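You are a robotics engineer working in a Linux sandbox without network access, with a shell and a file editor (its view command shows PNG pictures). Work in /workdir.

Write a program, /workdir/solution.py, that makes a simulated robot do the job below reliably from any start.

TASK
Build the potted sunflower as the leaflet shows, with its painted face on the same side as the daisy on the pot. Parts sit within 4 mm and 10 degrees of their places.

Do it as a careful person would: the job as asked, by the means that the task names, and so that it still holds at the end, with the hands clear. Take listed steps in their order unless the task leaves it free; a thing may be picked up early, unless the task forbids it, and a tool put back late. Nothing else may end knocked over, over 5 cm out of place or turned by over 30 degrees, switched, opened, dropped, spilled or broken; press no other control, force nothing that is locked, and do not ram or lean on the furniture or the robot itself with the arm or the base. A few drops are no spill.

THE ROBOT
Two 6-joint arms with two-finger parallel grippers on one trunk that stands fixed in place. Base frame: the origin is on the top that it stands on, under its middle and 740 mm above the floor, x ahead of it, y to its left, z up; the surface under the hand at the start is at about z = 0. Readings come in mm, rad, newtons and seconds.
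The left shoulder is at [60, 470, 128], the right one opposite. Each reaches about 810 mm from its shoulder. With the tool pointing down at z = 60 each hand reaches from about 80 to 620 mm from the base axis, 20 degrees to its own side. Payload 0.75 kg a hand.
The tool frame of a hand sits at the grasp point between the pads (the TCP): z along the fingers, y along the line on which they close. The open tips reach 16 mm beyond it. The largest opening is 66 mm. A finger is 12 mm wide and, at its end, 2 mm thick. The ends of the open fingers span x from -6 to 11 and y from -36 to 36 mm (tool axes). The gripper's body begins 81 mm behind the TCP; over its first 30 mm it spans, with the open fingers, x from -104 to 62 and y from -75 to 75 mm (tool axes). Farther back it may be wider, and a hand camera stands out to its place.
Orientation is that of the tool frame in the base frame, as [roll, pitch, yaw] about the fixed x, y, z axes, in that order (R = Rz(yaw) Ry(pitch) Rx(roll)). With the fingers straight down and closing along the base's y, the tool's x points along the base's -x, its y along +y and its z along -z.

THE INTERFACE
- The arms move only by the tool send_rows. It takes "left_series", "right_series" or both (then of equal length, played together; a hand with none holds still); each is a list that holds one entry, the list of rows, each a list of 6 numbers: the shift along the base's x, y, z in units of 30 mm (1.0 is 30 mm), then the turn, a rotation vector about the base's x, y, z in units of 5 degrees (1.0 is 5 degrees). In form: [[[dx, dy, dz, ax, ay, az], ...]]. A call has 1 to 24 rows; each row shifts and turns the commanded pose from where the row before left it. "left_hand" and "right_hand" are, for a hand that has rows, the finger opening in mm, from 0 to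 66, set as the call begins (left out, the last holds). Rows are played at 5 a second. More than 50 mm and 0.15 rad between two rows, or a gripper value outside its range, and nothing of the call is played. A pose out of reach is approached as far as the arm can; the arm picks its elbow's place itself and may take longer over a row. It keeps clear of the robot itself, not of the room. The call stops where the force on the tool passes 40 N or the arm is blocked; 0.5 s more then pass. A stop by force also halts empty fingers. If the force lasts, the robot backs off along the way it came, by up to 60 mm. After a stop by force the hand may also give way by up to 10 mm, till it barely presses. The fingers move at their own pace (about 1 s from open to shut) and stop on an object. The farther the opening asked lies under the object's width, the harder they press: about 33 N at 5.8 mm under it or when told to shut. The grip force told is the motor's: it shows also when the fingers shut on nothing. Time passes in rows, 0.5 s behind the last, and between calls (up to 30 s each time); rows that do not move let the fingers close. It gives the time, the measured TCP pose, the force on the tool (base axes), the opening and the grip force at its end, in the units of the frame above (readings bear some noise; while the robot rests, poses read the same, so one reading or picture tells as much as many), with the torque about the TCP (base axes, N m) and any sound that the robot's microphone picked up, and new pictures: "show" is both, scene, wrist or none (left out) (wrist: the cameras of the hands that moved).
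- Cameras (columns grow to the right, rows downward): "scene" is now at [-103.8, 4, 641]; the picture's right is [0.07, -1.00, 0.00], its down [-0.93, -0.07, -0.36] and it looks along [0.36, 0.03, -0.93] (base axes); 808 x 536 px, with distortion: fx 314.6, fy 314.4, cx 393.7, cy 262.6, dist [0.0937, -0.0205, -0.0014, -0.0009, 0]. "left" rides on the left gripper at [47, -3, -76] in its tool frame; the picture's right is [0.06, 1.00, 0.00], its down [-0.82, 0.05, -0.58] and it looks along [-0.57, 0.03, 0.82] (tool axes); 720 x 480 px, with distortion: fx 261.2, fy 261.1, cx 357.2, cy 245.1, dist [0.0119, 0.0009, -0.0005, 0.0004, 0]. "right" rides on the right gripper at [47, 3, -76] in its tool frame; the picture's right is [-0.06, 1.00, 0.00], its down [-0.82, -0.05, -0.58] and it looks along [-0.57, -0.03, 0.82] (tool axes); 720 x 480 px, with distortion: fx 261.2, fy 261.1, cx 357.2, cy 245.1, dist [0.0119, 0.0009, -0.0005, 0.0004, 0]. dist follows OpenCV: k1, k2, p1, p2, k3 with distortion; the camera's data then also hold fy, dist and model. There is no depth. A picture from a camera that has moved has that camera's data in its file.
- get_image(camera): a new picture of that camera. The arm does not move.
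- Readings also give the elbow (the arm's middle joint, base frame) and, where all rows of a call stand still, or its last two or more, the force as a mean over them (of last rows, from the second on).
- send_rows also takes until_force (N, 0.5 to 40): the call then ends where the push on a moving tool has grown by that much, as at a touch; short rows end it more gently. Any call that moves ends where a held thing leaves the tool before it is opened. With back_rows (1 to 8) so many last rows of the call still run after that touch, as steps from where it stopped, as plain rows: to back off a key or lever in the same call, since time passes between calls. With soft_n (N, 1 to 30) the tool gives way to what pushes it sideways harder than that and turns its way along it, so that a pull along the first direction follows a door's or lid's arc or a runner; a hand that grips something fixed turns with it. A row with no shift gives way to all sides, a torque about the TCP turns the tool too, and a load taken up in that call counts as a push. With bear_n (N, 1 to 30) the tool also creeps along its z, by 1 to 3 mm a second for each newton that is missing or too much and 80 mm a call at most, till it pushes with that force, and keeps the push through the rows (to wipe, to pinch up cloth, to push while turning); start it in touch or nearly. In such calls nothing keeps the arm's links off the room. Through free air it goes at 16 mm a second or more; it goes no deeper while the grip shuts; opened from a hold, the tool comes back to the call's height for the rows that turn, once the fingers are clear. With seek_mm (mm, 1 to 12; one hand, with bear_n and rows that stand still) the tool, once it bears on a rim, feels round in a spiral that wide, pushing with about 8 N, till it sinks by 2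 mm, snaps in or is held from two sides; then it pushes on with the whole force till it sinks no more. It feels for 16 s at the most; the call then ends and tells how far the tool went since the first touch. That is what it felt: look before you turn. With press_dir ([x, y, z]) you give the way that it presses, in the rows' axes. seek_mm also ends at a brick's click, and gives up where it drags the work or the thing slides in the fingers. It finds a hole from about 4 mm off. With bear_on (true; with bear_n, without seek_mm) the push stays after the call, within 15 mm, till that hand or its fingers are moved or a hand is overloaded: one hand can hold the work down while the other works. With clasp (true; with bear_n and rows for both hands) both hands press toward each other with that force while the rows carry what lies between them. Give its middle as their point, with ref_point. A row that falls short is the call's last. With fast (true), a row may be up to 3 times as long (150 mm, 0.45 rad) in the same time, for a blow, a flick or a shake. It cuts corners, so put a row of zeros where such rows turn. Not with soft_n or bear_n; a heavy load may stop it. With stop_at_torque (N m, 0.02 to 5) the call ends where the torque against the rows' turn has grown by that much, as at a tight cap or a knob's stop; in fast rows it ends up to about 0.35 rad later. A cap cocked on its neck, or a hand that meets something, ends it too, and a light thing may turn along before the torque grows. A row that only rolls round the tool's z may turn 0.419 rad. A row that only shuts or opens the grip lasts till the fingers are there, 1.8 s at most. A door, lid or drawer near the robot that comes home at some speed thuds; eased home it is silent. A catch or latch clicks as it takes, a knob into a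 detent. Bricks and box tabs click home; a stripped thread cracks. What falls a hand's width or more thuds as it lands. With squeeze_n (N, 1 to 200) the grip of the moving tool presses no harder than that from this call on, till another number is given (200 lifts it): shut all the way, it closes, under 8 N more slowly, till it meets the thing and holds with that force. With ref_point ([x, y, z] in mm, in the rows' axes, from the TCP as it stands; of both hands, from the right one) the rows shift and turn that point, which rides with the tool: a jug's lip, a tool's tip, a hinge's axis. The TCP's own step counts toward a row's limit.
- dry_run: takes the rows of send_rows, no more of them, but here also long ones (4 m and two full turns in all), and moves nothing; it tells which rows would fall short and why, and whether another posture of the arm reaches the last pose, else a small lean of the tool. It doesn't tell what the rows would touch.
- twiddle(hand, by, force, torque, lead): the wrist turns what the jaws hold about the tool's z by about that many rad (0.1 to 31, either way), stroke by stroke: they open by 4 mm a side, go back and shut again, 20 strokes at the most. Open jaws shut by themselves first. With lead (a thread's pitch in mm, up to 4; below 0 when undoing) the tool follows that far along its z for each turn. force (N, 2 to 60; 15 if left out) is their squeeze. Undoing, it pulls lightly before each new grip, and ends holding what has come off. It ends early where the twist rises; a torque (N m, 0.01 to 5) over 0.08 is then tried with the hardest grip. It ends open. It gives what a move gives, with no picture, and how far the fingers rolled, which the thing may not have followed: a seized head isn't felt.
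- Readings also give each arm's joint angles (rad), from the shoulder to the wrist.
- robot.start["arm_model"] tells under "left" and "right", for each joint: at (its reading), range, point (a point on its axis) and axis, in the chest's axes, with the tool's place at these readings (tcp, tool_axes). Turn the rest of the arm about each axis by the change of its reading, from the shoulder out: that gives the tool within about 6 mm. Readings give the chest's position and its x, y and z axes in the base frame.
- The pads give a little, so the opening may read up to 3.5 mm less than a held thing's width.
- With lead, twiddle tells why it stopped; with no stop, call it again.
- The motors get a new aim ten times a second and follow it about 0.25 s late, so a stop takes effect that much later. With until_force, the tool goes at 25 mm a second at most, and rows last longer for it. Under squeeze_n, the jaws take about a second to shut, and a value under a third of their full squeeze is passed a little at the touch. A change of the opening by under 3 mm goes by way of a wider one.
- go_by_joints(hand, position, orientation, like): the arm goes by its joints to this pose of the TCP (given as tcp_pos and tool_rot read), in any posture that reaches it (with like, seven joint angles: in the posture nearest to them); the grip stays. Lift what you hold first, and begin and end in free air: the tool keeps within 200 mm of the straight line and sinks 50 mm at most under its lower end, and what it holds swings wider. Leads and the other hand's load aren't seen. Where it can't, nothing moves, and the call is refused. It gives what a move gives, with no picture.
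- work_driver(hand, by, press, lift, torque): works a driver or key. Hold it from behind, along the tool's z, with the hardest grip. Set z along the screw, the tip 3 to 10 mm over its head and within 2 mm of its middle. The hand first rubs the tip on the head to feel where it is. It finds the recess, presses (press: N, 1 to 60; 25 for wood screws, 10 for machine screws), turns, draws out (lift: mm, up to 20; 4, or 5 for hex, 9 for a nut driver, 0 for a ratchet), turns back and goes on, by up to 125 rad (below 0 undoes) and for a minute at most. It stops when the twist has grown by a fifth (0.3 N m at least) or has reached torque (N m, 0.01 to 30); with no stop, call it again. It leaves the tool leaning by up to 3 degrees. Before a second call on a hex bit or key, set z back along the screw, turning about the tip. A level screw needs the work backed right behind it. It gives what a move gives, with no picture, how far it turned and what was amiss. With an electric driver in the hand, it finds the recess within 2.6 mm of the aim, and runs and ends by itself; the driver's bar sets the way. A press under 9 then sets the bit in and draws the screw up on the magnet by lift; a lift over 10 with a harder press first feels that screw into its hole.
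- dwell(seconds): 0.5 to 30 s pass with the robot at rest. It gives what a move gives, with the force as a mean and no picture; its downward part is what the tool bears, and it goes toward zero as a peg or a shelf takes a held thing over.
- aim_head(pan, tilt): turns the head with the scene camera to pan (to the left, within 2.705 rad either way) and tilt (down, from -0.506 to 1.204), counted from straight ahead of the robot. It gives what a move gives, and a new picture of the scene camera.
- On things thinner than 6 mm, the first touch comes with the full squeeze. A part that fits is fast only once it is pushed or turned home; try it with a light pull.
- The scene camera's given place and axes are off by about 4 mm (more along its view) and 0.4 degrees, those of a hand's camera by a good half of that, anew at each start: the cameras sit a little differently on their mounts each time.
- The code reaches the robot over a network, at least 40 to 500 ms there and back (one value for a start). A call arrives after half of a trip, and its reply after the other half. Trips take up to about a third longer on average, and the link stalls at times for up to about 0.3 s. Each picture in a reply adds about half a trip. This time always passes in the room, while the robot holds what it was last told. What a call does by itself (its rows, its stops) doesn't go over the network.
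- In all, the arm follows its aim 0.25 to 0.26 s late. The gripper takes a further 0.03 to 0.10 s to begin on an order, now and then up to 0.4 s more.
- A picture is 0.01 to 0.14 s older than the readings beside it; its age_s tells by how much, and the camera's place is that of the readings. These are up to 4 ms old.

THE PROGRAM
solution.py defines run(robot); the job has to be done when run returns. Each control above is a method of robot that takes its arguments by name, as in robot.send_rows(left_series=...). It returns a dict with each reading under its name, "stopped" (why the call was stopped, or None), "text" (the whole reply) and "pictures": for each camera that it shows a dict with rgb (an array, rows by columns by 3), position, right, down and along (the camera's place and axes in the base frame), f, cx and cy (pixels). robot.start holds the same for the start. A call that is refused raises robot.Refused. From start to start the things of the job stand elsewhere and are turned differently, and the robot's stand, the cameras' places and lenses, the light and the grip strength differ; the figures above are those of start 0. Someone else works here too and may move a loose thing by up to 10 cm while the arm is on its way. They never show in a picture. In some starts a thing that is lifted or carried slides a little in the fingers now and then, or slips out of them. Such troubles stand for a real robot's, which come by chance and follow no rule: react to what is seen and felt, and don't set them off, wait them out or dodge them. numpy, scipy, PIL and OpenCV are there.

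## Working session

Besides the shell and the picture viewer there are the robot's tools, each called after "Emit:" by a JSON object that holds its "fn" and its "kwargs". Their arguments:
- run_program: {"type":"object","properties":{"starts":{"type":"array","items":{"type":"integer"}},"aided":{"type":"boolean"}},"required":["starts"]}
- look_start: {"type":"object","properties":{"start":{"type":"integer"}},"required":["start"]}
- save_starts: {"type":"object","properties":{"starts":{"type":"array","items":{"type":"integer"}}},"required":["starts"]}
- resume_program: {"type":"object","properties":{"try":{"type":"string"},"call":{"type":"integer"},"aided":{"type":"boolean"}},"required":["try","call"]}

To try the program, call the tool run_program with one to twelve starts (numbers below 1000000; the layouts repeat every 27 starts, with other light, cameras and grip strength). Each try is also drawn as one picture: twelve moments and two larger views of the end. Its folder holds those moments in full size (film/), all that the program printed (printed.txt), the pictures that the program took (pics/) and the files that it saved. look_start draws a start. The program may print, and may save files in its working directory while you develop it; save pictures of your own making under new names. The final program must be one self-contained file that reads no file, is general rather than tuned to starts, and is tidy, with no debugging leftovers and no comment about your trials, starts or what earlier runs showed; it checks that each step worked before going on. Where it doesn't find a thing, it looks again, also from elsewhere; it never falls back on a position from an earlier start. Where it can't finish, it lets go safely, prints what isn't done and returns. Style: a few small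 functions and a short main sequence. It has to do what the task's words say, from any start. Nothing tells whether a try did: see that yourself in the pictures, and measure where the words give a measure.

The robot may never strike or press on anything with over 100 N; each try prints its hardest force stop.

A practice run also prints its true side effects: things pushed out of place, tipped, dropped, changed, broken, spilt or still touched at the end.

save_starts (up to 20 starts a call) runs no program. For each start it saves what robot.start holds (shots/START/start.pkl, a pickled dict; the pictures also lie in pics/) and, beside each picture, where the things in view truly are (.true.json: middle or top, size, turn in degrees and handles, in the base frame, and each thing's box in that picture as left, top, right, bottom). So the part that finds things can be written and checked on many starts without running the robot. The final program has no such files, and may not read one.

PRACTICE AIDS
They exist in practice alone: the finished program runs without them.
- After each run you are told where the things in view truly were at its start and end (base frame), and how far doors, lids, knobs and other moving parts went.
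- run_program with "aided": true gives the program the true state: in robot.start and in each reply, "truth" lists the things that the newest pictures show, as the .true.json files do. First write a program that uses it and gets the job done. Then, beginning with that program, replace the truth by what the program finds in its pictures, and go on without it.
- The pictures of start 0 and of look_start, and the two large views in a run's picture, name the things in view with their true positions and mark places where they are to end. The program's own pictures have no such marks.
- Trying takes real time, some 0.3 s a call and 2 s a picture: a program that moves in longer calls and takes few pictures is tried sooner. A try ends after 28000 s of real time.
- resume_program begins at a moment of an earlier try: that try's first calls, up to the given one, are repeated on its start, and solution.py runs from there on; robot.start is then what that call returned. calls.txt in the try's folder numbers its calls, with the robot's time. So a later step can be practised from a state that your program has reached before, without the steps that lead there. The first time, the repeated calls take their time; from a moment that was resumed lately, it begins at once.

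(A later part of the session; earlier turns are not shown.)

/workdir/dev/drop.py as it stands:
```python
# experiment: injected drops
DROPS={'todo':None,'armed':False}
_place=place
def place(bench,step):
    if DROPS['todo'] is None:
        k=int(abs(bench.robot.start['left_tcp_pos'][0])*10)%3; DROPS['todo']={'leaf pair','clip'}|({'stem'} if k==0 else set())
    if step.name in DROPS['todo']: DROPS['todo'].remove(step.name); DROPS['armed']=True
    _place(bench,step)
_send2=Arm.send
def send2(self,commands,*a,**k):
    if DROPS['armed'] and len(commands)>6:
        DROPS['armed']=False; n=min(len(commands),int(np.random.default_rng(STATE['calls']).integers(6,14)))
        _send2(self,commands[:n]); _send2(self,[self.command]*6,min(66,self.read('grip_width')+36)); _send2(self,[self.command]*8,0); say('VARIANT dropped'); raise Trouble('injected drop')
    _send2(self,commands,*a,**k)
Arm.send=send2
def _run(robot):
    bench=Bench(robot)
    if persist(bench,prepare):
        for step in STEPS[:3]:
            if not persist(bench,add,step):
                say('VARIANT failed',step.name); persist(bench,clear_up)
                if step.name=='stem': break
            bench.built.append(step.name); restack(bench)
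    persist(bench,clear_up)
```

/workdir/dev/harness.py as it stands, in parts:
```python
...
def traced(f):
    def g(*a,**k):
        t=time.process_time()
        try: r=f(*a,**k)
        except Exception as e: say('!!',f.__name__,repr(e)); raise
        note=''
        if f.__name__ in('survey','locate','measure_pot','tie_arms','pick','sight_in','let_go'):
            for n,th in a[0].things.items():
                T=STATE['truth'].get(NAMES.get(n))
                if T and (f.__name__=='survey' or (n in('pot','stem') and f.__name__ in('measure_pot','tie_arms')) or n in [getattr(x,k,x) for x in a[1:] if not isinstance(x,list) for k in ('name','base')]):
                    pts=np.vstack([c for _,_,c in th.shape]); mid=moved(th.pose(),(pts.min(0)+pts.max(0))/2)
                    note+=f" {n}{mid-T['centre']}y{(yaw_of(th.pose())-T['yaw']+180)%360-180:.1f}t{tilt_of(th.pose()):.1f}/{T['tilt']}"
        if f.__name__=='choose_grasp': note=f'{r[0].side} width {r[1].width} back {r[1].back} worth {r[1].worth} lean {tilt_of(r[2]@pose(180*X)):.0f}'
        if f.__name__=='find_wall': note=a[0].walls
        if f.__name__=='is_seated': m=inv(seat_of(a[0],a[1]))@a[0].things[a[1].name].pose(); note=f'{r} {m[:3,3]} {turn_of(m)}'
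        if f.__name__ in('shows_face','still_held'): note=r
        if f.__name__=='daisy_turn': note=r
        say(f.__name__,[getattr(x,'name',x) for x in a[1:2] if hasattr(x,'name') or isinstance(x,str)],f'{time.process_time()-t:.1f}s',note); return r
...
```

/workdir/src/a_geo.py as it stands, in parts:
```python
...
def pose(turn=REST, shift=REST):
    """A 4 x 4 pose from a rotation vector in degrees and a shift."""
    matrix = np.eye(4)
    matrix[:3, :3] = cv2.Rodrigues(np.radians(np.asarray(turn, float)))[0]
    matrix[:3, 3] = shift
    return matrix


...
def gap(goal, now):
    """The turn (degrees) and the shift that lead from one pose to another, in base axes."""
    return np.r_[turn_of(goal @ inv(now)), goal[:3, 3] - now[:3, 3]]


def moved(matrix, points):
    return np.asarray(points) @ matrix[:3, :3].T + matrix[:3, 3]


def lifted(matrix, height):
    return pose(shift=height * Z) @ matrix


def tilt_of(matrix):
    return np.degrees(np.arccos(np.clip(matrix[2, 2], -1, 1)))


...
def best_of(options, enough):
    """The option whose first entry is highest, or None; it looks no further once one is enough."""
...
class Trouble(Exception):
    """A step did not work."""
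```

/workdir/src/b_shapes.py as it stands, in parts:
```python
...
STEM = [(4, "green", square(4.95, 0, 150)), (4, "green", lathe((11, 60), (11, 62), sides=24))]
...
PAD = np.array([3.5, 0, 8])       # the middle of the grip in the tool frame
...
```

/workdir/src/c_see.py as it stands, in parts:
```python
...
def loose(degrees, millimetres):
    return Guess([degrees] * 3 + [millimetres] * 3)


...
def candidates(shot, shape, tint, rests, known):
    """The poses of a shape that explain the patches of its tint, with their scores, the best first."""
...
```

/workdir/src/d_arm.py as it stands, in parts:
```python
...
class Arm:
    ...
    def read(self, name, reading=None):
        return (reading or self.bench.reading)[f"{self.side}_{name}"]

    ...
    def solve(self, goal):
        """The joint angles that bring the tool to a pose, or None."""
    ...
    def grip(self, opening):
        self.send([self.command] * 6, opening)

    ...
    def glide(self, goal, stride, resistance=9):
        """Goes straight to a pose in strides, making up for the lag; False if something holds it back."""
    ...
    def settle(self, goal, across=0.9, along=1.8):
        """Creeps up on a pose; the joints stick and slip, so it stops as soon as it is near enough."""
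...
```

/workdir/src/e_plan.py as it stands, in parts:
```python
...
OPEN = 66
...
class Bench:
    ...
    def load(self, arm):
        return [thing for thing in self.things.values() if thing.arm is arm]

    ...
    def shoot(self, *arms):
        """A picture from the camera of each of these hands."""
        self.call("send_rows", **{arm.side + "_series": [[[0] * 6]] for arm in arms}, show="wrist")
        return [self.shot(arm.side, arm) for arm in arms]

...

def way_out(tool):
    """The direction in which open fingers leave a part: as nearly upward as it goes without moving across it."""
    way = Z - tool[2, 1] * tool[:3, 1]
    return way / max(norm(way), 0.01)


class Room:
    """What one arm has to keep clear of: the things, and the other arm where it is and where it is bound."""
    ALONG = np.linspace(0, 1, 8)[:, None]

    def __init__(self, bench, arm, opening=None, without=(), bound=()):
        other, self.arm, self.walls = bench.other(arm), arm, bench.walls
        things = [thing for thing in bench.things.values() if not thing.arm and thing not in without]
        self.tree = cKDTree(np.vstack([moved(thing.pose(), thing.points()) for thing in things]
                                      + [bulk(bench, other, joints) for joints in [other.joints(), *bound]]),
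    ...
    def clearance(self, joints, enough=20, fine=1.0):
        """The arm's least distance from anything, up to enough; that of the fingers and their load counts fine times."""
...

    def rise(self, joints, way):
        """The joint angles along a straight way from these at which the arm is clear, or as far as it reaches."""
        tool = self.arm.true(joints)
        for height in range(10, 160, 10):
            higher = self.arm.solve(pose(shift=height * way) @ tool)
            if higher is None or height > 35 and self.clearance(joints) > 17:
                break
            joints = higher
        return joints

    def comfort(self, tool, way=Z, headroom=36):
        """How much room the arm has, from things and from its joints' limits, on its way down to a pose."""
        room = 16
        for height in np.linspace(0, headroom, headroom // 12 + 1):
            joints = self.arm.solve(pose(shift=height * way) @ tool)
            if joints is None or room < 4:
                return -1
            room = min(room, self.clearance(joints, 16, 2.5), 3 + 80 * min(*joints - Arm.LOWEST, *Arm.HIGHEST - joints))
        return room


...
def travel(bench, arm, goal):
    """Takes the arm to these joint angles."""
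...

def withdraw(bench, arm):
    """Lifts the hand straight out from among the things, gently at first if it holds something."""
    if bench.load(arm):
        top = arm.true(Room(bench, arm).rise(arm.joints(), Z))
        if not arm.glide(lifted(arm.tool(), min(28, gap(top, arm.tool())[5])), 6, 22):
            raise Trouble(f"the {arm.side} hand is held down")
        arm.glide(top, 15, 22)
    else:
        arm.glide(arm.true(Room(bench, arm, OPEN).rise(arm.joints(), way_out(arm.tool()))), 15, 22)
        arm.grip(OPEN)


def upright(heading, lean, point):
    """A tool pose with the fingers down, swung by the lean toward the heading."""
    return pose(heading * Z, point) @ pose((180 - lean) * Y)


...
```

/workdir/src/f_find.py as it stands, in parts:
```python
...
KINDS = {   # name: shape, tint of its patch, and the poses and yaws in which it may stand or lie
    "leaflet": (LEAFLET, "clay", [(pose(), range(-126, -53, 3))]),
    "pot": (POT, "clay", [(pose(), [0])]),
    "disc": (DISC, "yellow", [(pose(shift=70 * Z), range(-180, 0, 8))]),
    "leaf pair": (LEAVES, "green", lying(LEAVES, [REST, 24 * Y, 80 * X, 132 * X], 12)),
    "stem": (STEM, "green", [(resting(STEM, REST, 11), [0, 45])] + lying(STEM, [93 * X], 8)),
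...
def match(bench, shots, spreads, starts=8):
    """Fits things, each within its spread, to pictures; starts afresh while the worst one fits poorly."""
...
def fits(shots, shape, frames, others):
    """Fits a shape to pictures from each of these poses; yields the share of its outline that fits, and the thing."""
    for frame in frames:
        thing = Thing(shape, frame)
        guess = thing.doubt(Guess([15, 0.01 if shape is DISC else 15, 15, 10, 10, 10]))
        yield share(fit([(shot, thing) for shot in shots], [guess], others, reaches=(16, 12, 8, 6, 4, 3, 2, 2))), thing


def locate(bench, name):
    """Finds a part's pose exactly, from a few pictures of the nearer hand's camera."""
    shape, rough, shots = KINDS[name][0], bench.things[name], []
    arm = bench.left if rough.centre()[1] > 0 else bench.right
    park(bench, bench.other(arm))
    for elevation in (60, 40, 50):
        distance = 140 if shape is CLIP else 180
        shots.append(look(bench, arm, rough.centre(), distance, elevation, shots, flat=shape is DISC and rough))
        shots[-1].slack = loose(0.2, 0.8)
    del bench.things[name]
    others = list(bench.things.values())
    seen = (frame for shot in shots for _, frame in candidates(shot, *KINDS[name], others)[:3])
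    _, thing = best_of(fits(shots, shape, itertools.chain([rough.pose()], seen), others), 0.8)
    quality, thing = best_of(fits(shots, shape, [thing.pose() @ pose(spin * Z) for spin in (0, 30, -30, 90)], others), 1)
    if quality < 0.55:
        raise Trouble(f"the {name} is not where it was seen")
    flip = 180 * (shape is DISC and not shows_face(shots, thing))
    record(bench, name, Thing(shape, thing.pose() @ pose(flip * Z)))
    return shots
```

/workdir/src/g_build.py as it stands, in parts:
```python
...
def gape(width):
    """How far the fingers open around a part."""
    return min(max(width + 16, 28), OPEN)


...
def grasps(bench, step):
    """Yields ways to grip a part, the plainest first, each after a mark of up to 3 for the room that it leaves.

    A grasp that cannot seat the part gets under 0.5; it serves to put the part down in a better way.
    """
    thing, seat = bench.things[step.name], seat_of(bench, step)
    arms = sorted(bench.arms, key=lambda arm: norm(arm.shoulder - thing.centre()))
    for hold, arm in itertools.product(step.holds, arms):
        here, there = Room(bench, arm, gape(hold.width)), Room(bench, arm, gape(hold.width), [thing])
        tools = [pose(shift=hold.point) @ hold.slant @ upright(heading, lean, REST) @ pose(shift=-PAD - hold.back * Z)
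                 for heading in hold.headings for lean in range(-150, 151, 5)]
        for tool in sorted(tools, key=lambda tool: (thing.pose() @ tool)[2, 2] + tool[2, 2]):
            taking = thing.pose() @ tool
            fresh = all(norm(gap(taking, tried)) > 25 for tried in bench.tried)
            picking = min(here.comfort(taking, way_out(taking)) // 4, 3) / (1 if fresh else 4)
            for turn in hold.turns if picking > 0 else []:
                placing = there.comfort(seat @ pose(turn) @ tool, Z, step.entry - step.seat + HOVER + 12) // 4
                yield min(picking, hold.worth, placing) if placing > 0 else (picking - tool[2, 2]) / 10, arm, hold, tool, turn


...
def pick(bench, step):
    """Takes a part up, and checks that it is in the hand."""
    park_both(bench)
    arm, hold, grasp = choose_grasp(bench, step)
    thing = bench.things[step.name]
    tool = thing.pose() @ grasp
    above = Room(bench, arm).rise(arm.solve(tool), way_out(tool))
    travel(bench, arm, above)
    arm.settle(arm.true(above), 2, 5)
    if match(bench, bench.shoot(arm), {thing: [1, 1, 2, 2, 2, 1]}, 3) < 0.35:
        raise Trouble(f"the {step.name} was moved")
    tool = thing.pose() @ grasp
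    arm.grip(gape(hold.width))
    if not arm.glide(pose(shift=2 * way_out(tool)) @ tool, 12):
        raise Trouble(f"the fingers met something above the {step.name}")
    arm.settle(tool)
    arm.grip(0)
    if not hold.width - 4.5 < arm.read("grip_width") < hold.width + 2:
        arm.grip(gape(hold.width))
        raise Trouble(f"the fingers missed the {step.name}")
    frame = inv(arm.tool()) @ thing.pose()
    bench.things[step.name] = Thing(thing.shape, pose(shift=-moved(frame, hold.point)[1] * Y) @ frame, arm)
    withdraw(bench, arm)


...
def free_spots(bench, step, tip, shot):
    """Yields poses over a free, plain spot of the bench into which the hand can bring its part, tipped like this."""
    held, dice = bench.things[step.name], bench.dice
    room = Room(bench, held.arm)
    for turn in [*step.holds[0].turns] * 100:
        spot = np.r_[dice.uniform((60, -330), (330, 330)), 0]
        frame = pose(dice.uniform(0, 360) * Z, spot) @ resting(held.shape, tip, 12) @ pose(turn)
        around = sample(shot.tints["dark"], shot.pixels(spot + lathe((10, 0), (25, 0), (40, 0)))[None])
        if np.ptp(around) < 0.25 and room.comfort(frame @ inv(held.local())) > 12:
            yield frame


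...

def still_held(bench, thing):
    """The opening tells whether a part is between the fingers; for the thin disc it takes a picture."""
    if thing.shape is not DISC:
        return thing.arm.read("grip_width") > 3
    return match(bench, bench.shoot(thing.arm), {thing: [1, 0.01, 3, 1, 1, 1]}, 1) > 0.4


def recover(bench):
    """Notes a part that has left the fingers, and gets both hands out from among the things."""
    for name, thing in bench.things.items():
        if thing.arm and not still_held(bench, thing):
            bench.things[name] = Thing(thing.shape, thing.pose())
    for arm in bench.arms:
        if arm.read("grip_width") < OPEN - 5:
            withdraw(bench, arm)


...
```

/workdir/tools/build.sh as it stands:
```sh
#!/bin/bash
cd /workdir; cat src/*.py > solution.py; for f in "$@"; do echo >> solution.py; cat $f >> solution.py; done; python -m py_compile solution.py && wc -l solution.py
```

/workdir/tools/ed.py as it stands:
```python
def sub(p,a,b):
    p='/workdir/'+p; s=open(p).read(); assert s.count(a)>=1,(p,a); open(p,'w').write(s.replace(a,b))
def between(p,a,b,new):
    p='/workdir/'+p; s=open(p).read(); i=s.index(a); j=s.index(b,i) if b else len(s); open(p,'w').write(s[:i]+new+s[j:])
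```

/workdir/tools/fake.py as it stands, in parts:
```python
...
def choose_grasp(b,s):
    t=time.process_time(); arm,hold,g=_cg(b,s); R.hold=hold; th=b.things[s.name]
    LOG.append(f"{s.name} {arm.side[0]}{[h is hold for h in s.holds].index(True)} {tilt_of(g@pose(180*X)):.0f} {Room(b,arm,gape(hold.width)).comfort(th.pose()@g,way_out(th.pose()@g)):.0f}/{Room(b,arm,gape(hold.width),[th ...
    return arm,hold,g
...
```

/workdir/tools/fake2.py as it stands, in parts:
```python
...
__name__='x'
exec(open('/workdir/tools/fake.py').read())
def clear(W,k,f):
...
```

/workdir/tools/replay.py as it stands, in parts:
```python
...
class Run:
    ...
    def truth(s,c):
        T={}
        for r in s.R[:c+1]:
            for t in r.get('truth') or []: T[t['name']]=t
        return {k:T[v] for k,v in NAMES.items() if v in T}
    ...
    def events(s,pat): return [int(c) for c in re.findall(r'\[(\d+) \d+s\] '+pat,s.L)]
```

View /workdir/runs/028_start55/film.png

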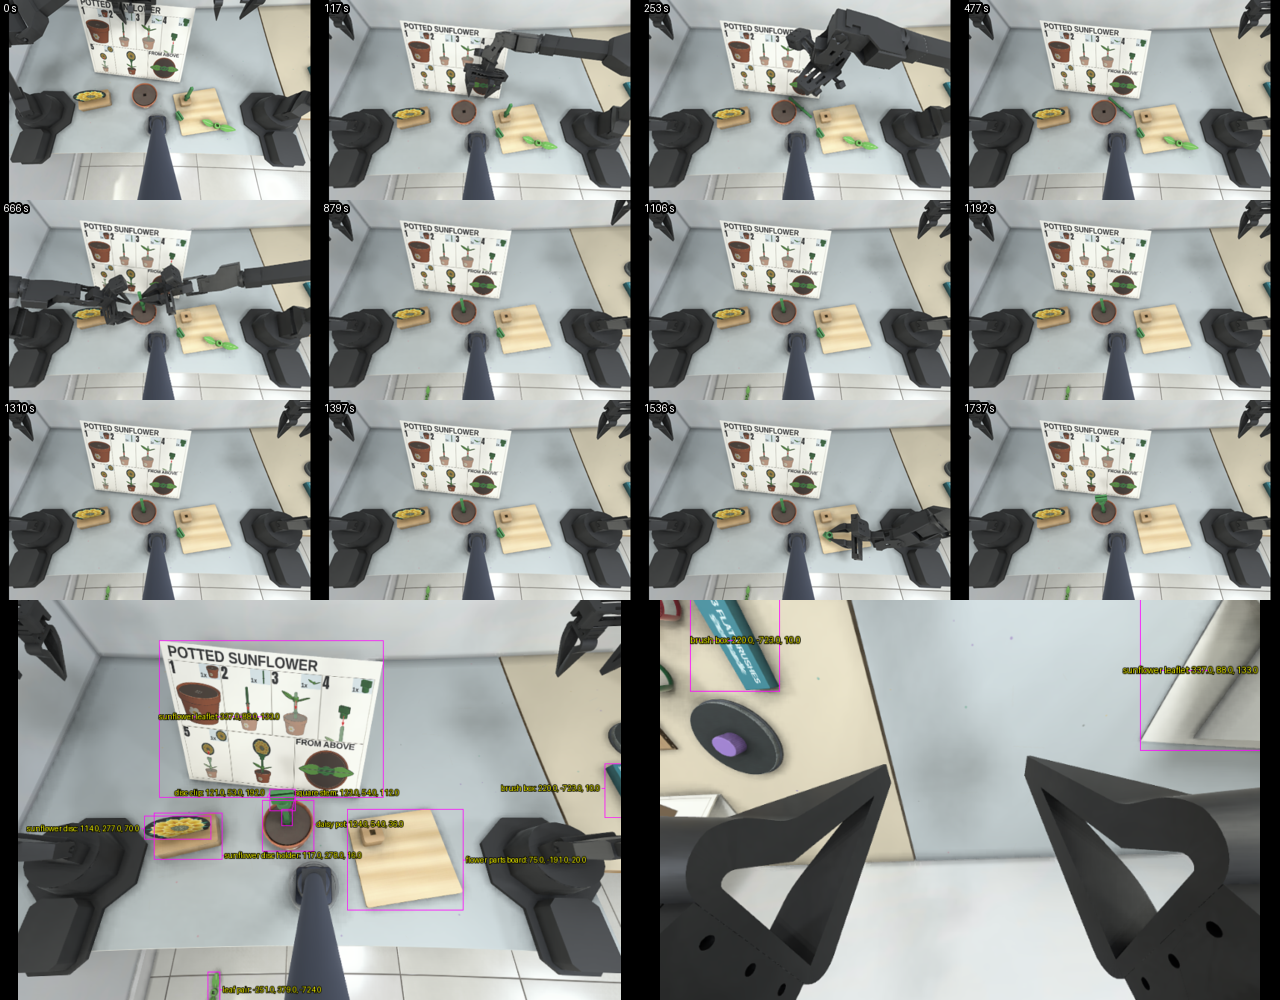

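```bash
cd /workdir && cat > tmp/e1.py <<'EOF'
exec(open('/workdir/tools/ed.py').read())
between('src/e_plan.py','def way_out(tool)','class Room:','')
between('src/e_plan.py','    def rise(','    def comfort(','''    def way_out(self, tool):
        """The direction in which open fingers leave a part: upward if there is room, else back along themselves."""
        return Z if self.comfort(tool) >= 8 else -tool[:3, 2]

    def rise(self, tool, way):
        """The pose along a straight way at which the arm is clear, or as far as it reaches."""
        for gone in range(10, 160, 10):
            farther = pose(shift=10 * way) @ tool
            if self.arm.solve(farther) is None:
                break
            tool = farther
            if gone > 25 and self.clearance(self.arm.solve(tool)) > 17:
                break
        return tool

''')
between('src/e_plan.py','def withdraw(','def upright(','''def withdraw(bench, arm):
    """Lifts the hand straight out from among the things, gently at first if it holds something."""
    room, tool = Room(bench, arm), arm.tool()
    if bench.load(arm):
        top = room.rise(tool, Z)
        if not arm.glide(lifted(tool, min(28, gap(top, tool)[5])), 6, 22):
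            raise Trouble(f"the {arm.side} hand is held down")
        arm.glide(top, 15, 22)
    else:
        arm.glide(Room(bench, arm, OPEN).rise(tool, room.way_out(tool)), 15, 22)
        arm.grip(OPEN)


''')
sub('src/g_build.py','here.comfort(taking, way_out(taking))','here.comfort(taking, here.way_out(taking))')
between('src/g_build.py','''    thing = bench.things[step.name]
    tool = thing''','''    arm.settle(tool)''','''    thing = bench.things[step.name]
    way = Room(bench, arm, gape(hold.width)).way_out(thing.pose() @ grasp)
    above = Room(bench, arm).rise(thing.pose() @ grasp, way)
    travel(bench, arm, arm.solve(above))
    arm.settle(above, 2, 5)
    if match(bench, bench.shoot(arm), {thing: [1, 1, 2, 2, 2, 1]}, 3) < 0.35:
        raise Trouble(f"the {step.name} was moved")
    tool = thing.pose() @ grasp
    arm.grip(gape(hold.width))
    if not arm.glide(pose(shift=2 * way) @ tool, 12):
        raise Trouble(f"the fingers met something above the {step.name}")
''')
sub('src/g_build.py','pose(shift=-moved(frame, hold.point)[1] * Y)','pose(shift=-moved(frame @ grasp, PAD)[1] * Y)')
sub('src/g_build.py','[*step.holds[0].turns] * 100','[*step.holds[0].turns] * 600')
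between('src/g_build.py','def still_held','def recover','''def still_held(bench, thing):
    """The opening tells whether a part is between the fingers; for a thin one it takes a picture."""
    return thing.arm.read("grip_width") > 3 or match(bench, bench.shoot(thing.arm), {thing: [1, 0.01, 3, 1, 1, 1]}, 1) > 0.4


''')
sub('src/f_find.py','80 * X, 132 * X], 12)','80 * X, 138 * X], 12)')
sub('src/g_build.py','80 * X, 132 * X],','80 * X, 138 * X],')
sub('src/f_find.py','''    quality, thing = best_of(fits(shots, shape, [thing.pose() @ pose(spin * Z) for spin in (0, 30, -30, 90)], others), 1)
''','''    turns = [pose(spin * Z) for spin in (0, 30, -30, 90)]
    if shape is STEM and tilt_of(thing.pose()) > 10:      # only the collar tells its two ends apart
        turns.append(pose(180 * X, 2 * thing.middle))
    quality, thing = best_of(fits(shots, shape, [thing.pose() @ turn for turn in turns], others), 1)
''')
sub('tools/fake.py','''{Room(b,arm,gape(hold.width)).comfort(th.pose()@g,way_out(th.pose()@g)):.0f}''','''{(rm:=Room(b,arm,gape(hold.width))).comfort(th.pose()@g,rm.way_out(th.pose()@g)):.0f}{'' if rm.way_out(th.pose()@g) is Z else 'b'}''')
EOF
python3 tmp/e1.py; sed -n '/def pick/,/^def let_go/p' src/g_build.py; cat tools/replay.py; (timeout 500 python3 tools/fake.py $(seq 0 13) > tmp/fa.txt &  timeout 500 python3 tools/fake.py $(seq 14 26) > tmp/fb.txt; wait); cut -c1-220 tmp/fa.txt tmp/fb.txt
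```

```text
def pick(bench, step):
    """Takes a part up, and checks that it is in the hand."""
    park_both(bench)
    arm, hold, grasp = choose_grasp(bench, step)
    thing = bench.things[step.name]
    way = Room(bench, arm, gape(hold.width)).way_out(thing.pose() @ grasp)
    above = Room(bench, arm).rise(thing.pose() @ grasp, way)
    travel(bench, arm, arm.solve(above))
    arm.settle(above, 2, 5)
    if match(bench, bench.shoot(arm), {thing: [1, 1, 2, 2, 2, 1]}, 3) < 0.35:
        raise Trouble(f"the {step.name} was moved")
    tool = thing.pose() @ grasp
    arm.grip(gape(hold.width))
    if not arm.glide(pose(shift=2 * way) @ tool, 12):
        raise Trouble(f"the fingers met something above the {step.name}")
    arm.settle(tool)
    arm.grip(0)
    if not hold.width - 4.5 < arm.read("grip_width") < hold.width + 2:
        arm.grip(gape(hold.width))
        raise Trouble(f"the fingers missed the {step.name}")
    frame = inv(arm.tool()) @ thing.pose()
    bench.things[step.name] = Thing(thing.shape, pose(shift=-moved(frame @ grasp, PAD)[1] * Y) @ frame, arm)
    withdraw(bench, arm)


def let_go(bench, name):
exec(open('/workdir/tools/shape.py').read())
import re,time
np.set_printoptions(precision=1)
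NAMES={'pot':'daisy pot','stem':'square stem','leaf pair':'leaf pair','clip':'disc clip','disc':'sunflower disc'}
class Run:
    def __init__(s,d):
        s.R=R=pickle.load(open(d+'/log.pkl','rb')); s.L=L=open(d+'/log.txt').read(); s.b=b=FakeBench(R[0]); b.left,b.right=b.arms; b.dice=np.random.default_rng(0); b.things={}
        line=[l for l in L.split('\n') if 'fit tie_arms' in l or 'fit measure_pot' in l][-1]
        v=[np.array(x.split(),float) for x in re.findall(r'\[([-\d. ]+)\]',line)[-4:]]
        b.left.offsets.value,b.left.mount.value,b.right.offsets.value,b.right.mount.value=v
        s.off=np.array((['0 0 0']+re.findall(r'(?:tie_arms|measure_pot) \[\] \S+  pot\[([-\d. ]+)\]',L))[-1].split(),float)*[1,1,0]
    def truth(s,c):
        T={}
        for r in s.R[:c+1]:
            for t in r.get('truth') or []: T[t['name']]=t
        return {k:T[v] for k,v in NAMES.items() if v in T}
    def shots(s,c,n):
        out=[]
        for i in range(c,0,-1):
            for a in s.b.arms:
                if a.side in (s.R[i].get('pictures') or {}): out.append(Shot(s.R[i]['pictures'][a.side],s.R[i],s.b.arms,a,cast_of(s.R[0]['pictures'][a.side])))
            if len(out)>=n: break
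        s.b.reading=s.R[c]; return out[::-1]
    def events(s,pat): return [int(c) for c in re.findall(r'\[(\d+) \d+s\] '+pat,s.L)]
 0 t668 c369 p78 cpu43 | stem r0 0 14/14 | leaf pair r1 25 16/13 | clip r0 10 11/16 | disc l0 5 15/16 | <the sunflower is built>
 1 t724 c382 p78 cpu51 | stem r0 5 16/16 | leaf pair r1 25 12/13 | clip r0 40 10/16 | disc l0 0 15/11 | <the sunflower is built>
 2 t661 c369 p78 cpu34 | stem r0 0 16/16 | leaf pair r1 25 15/13 | clip r0 25 9/16 | disc l0 10 15/16 | <the sunflower is built>
 3 t680 c369 p78 cpu35 | stem r0 10 15/14 | leaf pair r1 25 16/13 | clip r0 15 11/14 | disc l0 0 15/12 | <the sunflower is built>
 4 t673 c373 p78 cpu53 | stem r0 0 16/16 | leaf pair r1 10 11/8 | clip r0 0 10/16 | disc l0 30 15/13 | <the sunflower is built>
 5 t681 c372 p78 cpu60 | stem r0 10 16/16 | leaf pair r3 20 11/10 | clip r1 15 16/15 | disc l0 0 15/12 | <the sunflower is built>
 6 t674 c371 p78 cpu52 | stem r0 0 14/14 | leaf pair r1 10 16/8 | clip r0 10 11/16 | disc l0 10 15/16 | <the sunflower is built>
 7 t653 c364 p78 cpu50 | stem r0 0 16/16 | leaf pair r1 10 16/8 | clip r0 0 13/13 | disc l0 15 15/16 | <the sunflower is built>
 8 t654 c365 p78 cpu43 | stem r0 15 16/16 | leaf pair l1 35 14/16 | clip r0 20 10/16 | disc l0 0 15/13 | <the sunflower is built>
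 9 t678 c369 p78 cpu44 | stem r0 10 14/16 | leaf pair r1 25 16/13 | clip r0 15 11/16 | disc l0 5 15/16 | <the sunflower is built>
14 t655 c364 p78 cpu55 | stem r0 5 16/16 | leaf pair r1 10 5b/8 | clip r0 10 11/12 | disc l0 5 15/16 | <the sunflower is built>
15 t664 c362 p78 cpu47 | stem r0 0 16/16 | leaf pair r1 25 16/13 | clip r0 25 10/10 | disc l0 10 15/14 | <the sunflower is built>
16 t678 c369 p78 cpu55 | stem r0 5 16/13 | leaf pair r1 15 16/9 | clip r0 15 11/16 | disc l0 5 15/13 | <the sunflower is built>
17 t703 c385 p78 cpu40 | stem r0 0 16/16 | leaf pair r1 40 8/13 | clip r0 0 13/16 | disc r0 55 13/16 | <the sunflower is built>
18 t656 c365 p78 cpu45 | stem r0 5 16/16 | leaf pair r1 25 12/13 | clip r0 10 11/15 | disc l0 5 15/14 | <the sunflower is built>
19 t688 c372 p78 cpu41 | stem r0 5 16/16 | leaf pair r1 25 16/13 | clip r0 10 11/12 | disc l0 5 15/16 | <the sunflower is built>
20 t685 c374 p78 cpu35 | stem r0 0 14/16 | leaf pair l1 35 14/16 | clip r0 0 13/14 | disc l0 10 15/16 | <the sunflower is built>
21 t647 c367 p78 cpu29 | stem r0 0 16/16 | leaf pair r1 25 15/13 | clip r0 0 13/16 | disc l0 20 15/16 | <the sunflower is built>
22 t658 c367 p78 cpu55 | stem r0 0 16/16 | leaf pair r1 10 16/8 | clip r0 10 11/10 | disc l0 25 15/12 | <the sunflower is built>
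23 t657 c363 p78 cpu43 | stem r0 0 14/14 | leaf pair r1 25 15/13 | clip r0 10 11/16 | disc l0 30 15/13 | <the sunflower is built>
```

```bash
cd /workdir && cat > tmp/e1.py <<'EOF'
exec(open('/workdir/tools/ed.py').read())
sub('src/e_plan.py','''        return Z if self.comfort(tool) >= 8 else -tool[:3, 2]
''','''        above, back = self.comfort(tool), -tool[:3, 2]
        return Z if above >= 8 or 0 < above >= self.comfort(tool, back) else back
''')
sub('dev/drop.py','integers(6,14)','integers(4,10)')
sub('dev/harness.py',"if f.__name__=='daisy_turn': note=r","if f.__name__ in('daisy_turn','way_out'): note=r")
EOF
python3 tmp/e1.py; cat > tmp/t61.py <<'EOF'
exec(open('/workdir/tools/replay.py').read())
for d in ('028_start54','028_start55'):
    r=Run('/workdir/runs/'+d)
    for c in r.events(r"locate \['stem'\]")[1:]:
        shots=r.shots(c,3); T=r.truth(c)['stem']
        for s in shots: s.slack=loose(.2,.8)
        seen=[f for s in shots for _,f in candidates(s,*KINDS['stem'],[])[:3]]
        q,th=best_of(fits(shots,STEM,seen,[]),.8)
        res=list(fits(shots,STEM,[th.pose()@t for t in [pose(s*Z) for s in (0,30,-30,90)]+[pose(180*X,2*th.middle)]],[]))
        print(d,c,T['tilt'],[(round(q,2),round(tilt_of(t.pose()))) for q,t in res])
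EOF
python3 tmp/t61.py | sed 's/np.float64//g'
```

```text
028_start54 138 99 [((0.91), 98), ((0.91), 98), ((0.91), 98), ((0.91), 98), ((0.79), 82)]
028_start55 122 94 [((0.94), 94), ((0.39), 94), ((0.94), 94), ((0.94), 94), ((0.85), 86)]
028_start55 179 94 [((0.81), 86), ((0.81), 86), ((0.8), 86), ((0.81), 86), ((0.97), 94)]
028_start55 240 94 [((0.86), 94), ((0.8), 94), ((0.35), 94), ((0.86), 94), ((0.74), 86)]
028_start55 299 94 [((0.83), 86), ((0.82), 86), ((0.07), 86), ((0.83), 86), ((0.94), 94)]
```

```bash
cd /workdir && tools/build.sh dev/harness.py dev/drop.py
```

```text
1426 solution.py
```

Emit:
{"fn": "run_program", "kwargs": {"starts": [61,62,63,64,66,69], "aided": true}}

```text
start 61: the program ran to its end; ended at 894 s after 418 calls; force stops 0; side effects: none; picture: runs/029_start61/film.png
truly, at the start (base frame, mm): daisy pot middle [180.0, 7.0, 36.0], turned 159.0 degrees; square stem middle [192.0, -164.0, 86.0], turned -90.0 degrees; leaf pair middle [125.0, -221.0, 25.0], turned -111.0 degrees; disc clip middle [100.0, -120.0, 30.0], turned 13.0 degrees; sunflower disc middle [194.0, 200.0, 70.0], turned -99.0 degrees; sunflower leaflet middle [379.0, 74.0, 133.0], turned -89.0 degrees; flower parts board middle [142.0, -219.0, 20.0], turned -90.0 degrees; sunflower disc holder middle [196.0, 200.0, 16.0], turned -99.0 degrees
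truly, at the end (base frame, mm): daisy pot middle [180.0, 7.0, 36.0], turned 159.0 degrees; square stem middle [179.0, 7.0, 112.0], turned -21.0 degrees; leaf pair middle [179.0, 6.0, 115.0], turned -20.0 degrees; disc clip middle [179.0, 7.0, 192.0], turned 159.0 degrees; sunflower disc middle [194.0, 200.0, 70.0], turned -99.0 degrees; sunflower disc holder middle [196.0, 200.0, 16.0], turned -99.0 degrees; flower parts board middle [140.0, -221.0, 20.0], turned -90.0 degrees; sunflower leaflet middle [379.0, 74.0, 133.0], turned -89.0 degrees; brush box middle [270.0, -773.0, 10.0], turned 1.0 degrees
injected drop
the leaf pair is not where it was seen
injected drop
t 894.4 calls 418 cpu 147

start 62: the program ran to its end; ended at 1030 s after 557 calls; force stops 0; side effects: none; picture: runs/029_start62/film.png
truly, at the start (base frame, mm): daisy pot middle [186.0, 76.0, 36.0], turned -88.0 degrees; square stem middle [198.0, -115.0, 86.0], turned -90.0 degrees; leaf pair middle [109.0, -217.0, 25.0], turned 83.0 degrees; disc clip middle [40.0, -210.0, 21.0], turned 48.0 degrees; sunflower disc middle [122.0, 254.0, 70.0], turned -82.0 degrees; sunflower leaflet middle [375.0, 63.0, 133.0], turned -88.0 degrees; flower parts board middle [148.0, -170.0, 20.0], turned -90.0 degrees; sunflower disc holder middle [124.0, 254.0, 16.0], turned -82.0 degrees
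truly, at the end (base frame, mm): daisy pot middle [186.0, 76.0, 36.0], turned -88.0 degrees; square stem middle [186.0, 76.0, 112.0], turned 2.0 degrees; leaf pair middle [186.0, 76.0, 115.0], turned 92.0 degrees; disc clip middle [186.0, 77.0, 192.0], turned 91.0 degrees; sunflower disc middle [122.0, 254.0, 70.0], turned -82.0 degrees; sunflower disc holder middle [124.0, 254.0, 16.0], turned -82.0 degrees; brush box middle [270.0, -723.0, 10.0], turned 1.0 degrees; flower parts board middle [149.0, -174.0, 20.0], turned -90.0 degrees; sunflower leaflet middle [375.0, 63.0, 133.0], turned -88.0 degrees
injected drop
another grasp of the leaf pair is needed
injected drop
another grasp of the clip is needed
t 1029.7 calls 557 cpu 347

start 63: the program ran to its end; ended at 1001 s after 417 calls; force stops 0; side effects: none; picture: runs/029_start63/film.png
truly, at the start (base frame, mm): daisy pot middle [168.0, 57.0, 36.0], turned -101.0 degrees; square stem middle [191.0, -113.0, 86.0], turned -86.0 degrees; leaf pair middle [66.0, -156.0, 25.0], turned -176.0 degrees; disc clip middle [155.0, -252.0, 30.0], turned 25.0 degrees; sunflower disc middle [161.0, 215.0, 70.0], turned -98.0 degrees; sunflower leaflet middle [373.0, 98.0, 133.0], turned -86.0 degrees; flower parts board middle [145.0, -171.0, 20.0], turned -86.0 degrees; sunflower disc holder middle [164.0, 215.0, 16.0], turned -98.0 degrees
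truly, at the end (base frame, mm): daisy pot middle [168.0, 57.0, 36.0], turned -101.0 degrees; square stem middle [168.0, 57.0, 112.0], turned -101.0 degrees; leaf pair middle [174.0, -6.0, 13.0], turned 166.0 degrees; disc clip middle [169.0, 57.0, 192.0], turned -101.0 degrees; sunflower disc middle [161.0, 215.0, 70.0], turned -98.0 degrees; sunflower disc holder middle [164.0, 215.0, 16.0], turned -98.0 degrees; brush box middle [270.0, -723.0, 10.0], turned 1.0 degrees; sunflower leaflet middle [379.0, 95.0, 133.0], turned -84.0 degrees; flower parts board middle [144.0, -174.0, 20.0], turned -86.0 degrees
injected drop
no grasp of the leaf pair leaves room
no grasp of the leaf pair leaves room
no grasp of the leaf pair leaves room
no grasp of the leaf pair leaves room
no grasp of the leaf pair leaves room
no grasp of the leaf pair leaves room
no grasp of the leaf pair leaves room
injected drop
t 1000.8 calls 417 cpu 300

start 64: the program ran to its end; ended at 787 s after 411 calls; force stops 0; side effects: none; picture: runs/029_start64/film.png
truly, at the start (base frame, mm): daisy pot middle [140.0, 60.0, 36.0], turned 142.0 degrees; square stem middle [198.0, -115.0, 86.0], turned -90.0 degrees; leaf pair middle [234.0, -255.0, 25.0], turned -65.0 degrees; disc clip middle [8.0, -194.0, 21.0], turned -156.0 degrees; sunflower disc middle [164.0, 253.0, 70.0], turned -111.0 degrees; sunflower leaflet middle [368.0, 60.0, 133.0], turned -92.0 degrees; flower parts board middle [148.0, -170.0, 20.0], turned -90.0 degrees; sunflower disc holder middle [166.0, 253.0, 16.0], turned -111.0 degrees
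truly, at the end (base frame, mm): daisy pot middle [140.0, 60.0, 36.0], turned 142.0 degrees; square stem middle [140.0, 60.0, 112.0], turned -38.0 degrees; leaf pair middle [139.0, 60.0, 115.0], turned 144.0 degrees; disc clip middle [140.0, 60.0, 192.0], turned 143.0 degrees; sunflower disc middle [164.0, 253.0, 70.0], turned -111.0 degrees; sunflower disc holder middle [166.0, 253.0, 16.0], turned -111.0 degrees; brush box middle [270.0, -723.0, 10.0], turned 1.0 degrees; flower parts board middle [148.0, -172.0, 20.0], turned -90.0 degrees; sunflower leaflet middle [368.0, 60.0, 133.0], turned -92.0 degrees
injected drop
injected drop
t 786.9 calls 411 cpu 102

start 66: the program ran to its end; ended at 819 s after 446 calls; force stops 0; side effects: none; picture: runs/029_start66/film.png
truly, at the start (base frame, mm): daisy pot middle [146.0, 58.0, 36.0], turned 146.0 degrees; square stem middle [198.0, -115.0, 86.0], turned -90.0 degrees; leaf pair middle [236.0, -311.0, 16.0], turned 176.0 degrees; disc clip middle [74.0, -158.0, 30.0], turned 164.0 degrees; sunflower disc middle [170.0, 223.0, 70.0], turned -115.0 degrees; sunflower leaflet middle [390.0, 57.0, 133.0], turned -94.0 degrees; sunflower disc holder middle [172.0, 222.0, 16.0], turned -115.0 degrees; flower parts board middle [148.0, -170.0, 20.0], turned -90.0 degrees
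truly, at the end (base frame, mm): daisy pot middle [108.0, 7.0, 36.0], turned 146.0 degrees; square stem middle [109.0, 7.0, 112.0], turned -34.0 degrees; leaf pair middle [108.0, 7.0, 115.0], turned -34.0 degrees; disc clip middle [109.0, 7.0, 192.0], turned 146.0 degrees; sunflower disc middle [170.0, 223.0, 70.0], turned -115.0 degrees; sunflower disc holder middle [172.0, 222.0, 16.0], turned -115.0 degrees; brush box middle [270.0, -723.0, 10.0], turned 1.0 degrees; flower parts board middle [147.0, -172.0, 20.0], turned -90.0 degrees; sunflower leaflet middle [390.0, 57.0, 133.0], turned -94.0 degrees
the pot is not where it was seen
injected drop
injected drop
t 819.0 calls 446 cpu 100

start 69: the program ran to its end; ended at 753 s after 252 calls; force stops 0; side effects: none; picture: runs/029_start69/film.png
truly, at the start (base frame, mm): daisy pot middle [152.0, 24.0, 36.0], turned 168.0 degrees; square stem middle [194.0, -111.0, 86.0], turned -93.0 degrees; leaf pair middle [208.0, -304.0, 16.0], turned 4.0 degrees; disc clip middle [93.0, -214.0, 30.0], turned -166.0 degrees; sunflower disc middle [209.0, 224.0, 70.0], turned -82.0 degrees; sunflower leaflet middle [385.0, 96.0, 133.0], turned -90.0 degrees; sunflower disc holder middle [211.0, 225.0, 16.0], turned -82.0 degrees; flower parts board middle [141.0, -163.0, 20.0], turned -93.0 degrees
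truly, at the end (base frame, mm): daisy pot middle [152.0, 24.0, 36.0], turned 168.0 degrees; square stem middle [205.0, -39.0, 11.0], turned -42.0 degrees; leaf pair middle [208.0, -304.0, 16.0], turned 4.0 degrees; disc clip middle [91.0, -217.0, 30.0], turned -167.0 degrees; sunflower disc middle [209.0, 224.0, 70.0], turned -82.0 degrees; sunflower disc holder middle [211.0, 225.0, 16.0], turned -82.0 degrees; brush box middle [270.0, -723.0, 10.0], turned 1.0 degrees; sunflower leaflet middle [385.0, 96.0, 133.0], turned -90.0 degrees; flower parts board middle [140.0, -167.0, 20.0], turned -93.0 degrees
the pot is not where it was seen
injected drop
no grasp of the stem leaves room
no grasp of the stem leaves room
no grasp of the stem leaves room
no grasp of the stem leaves room
no grasp of the stem leaves room
no grasp of the stem leaves room
no grasp of the stem leaves room
t 753.4 calls 252 cpu 257
```

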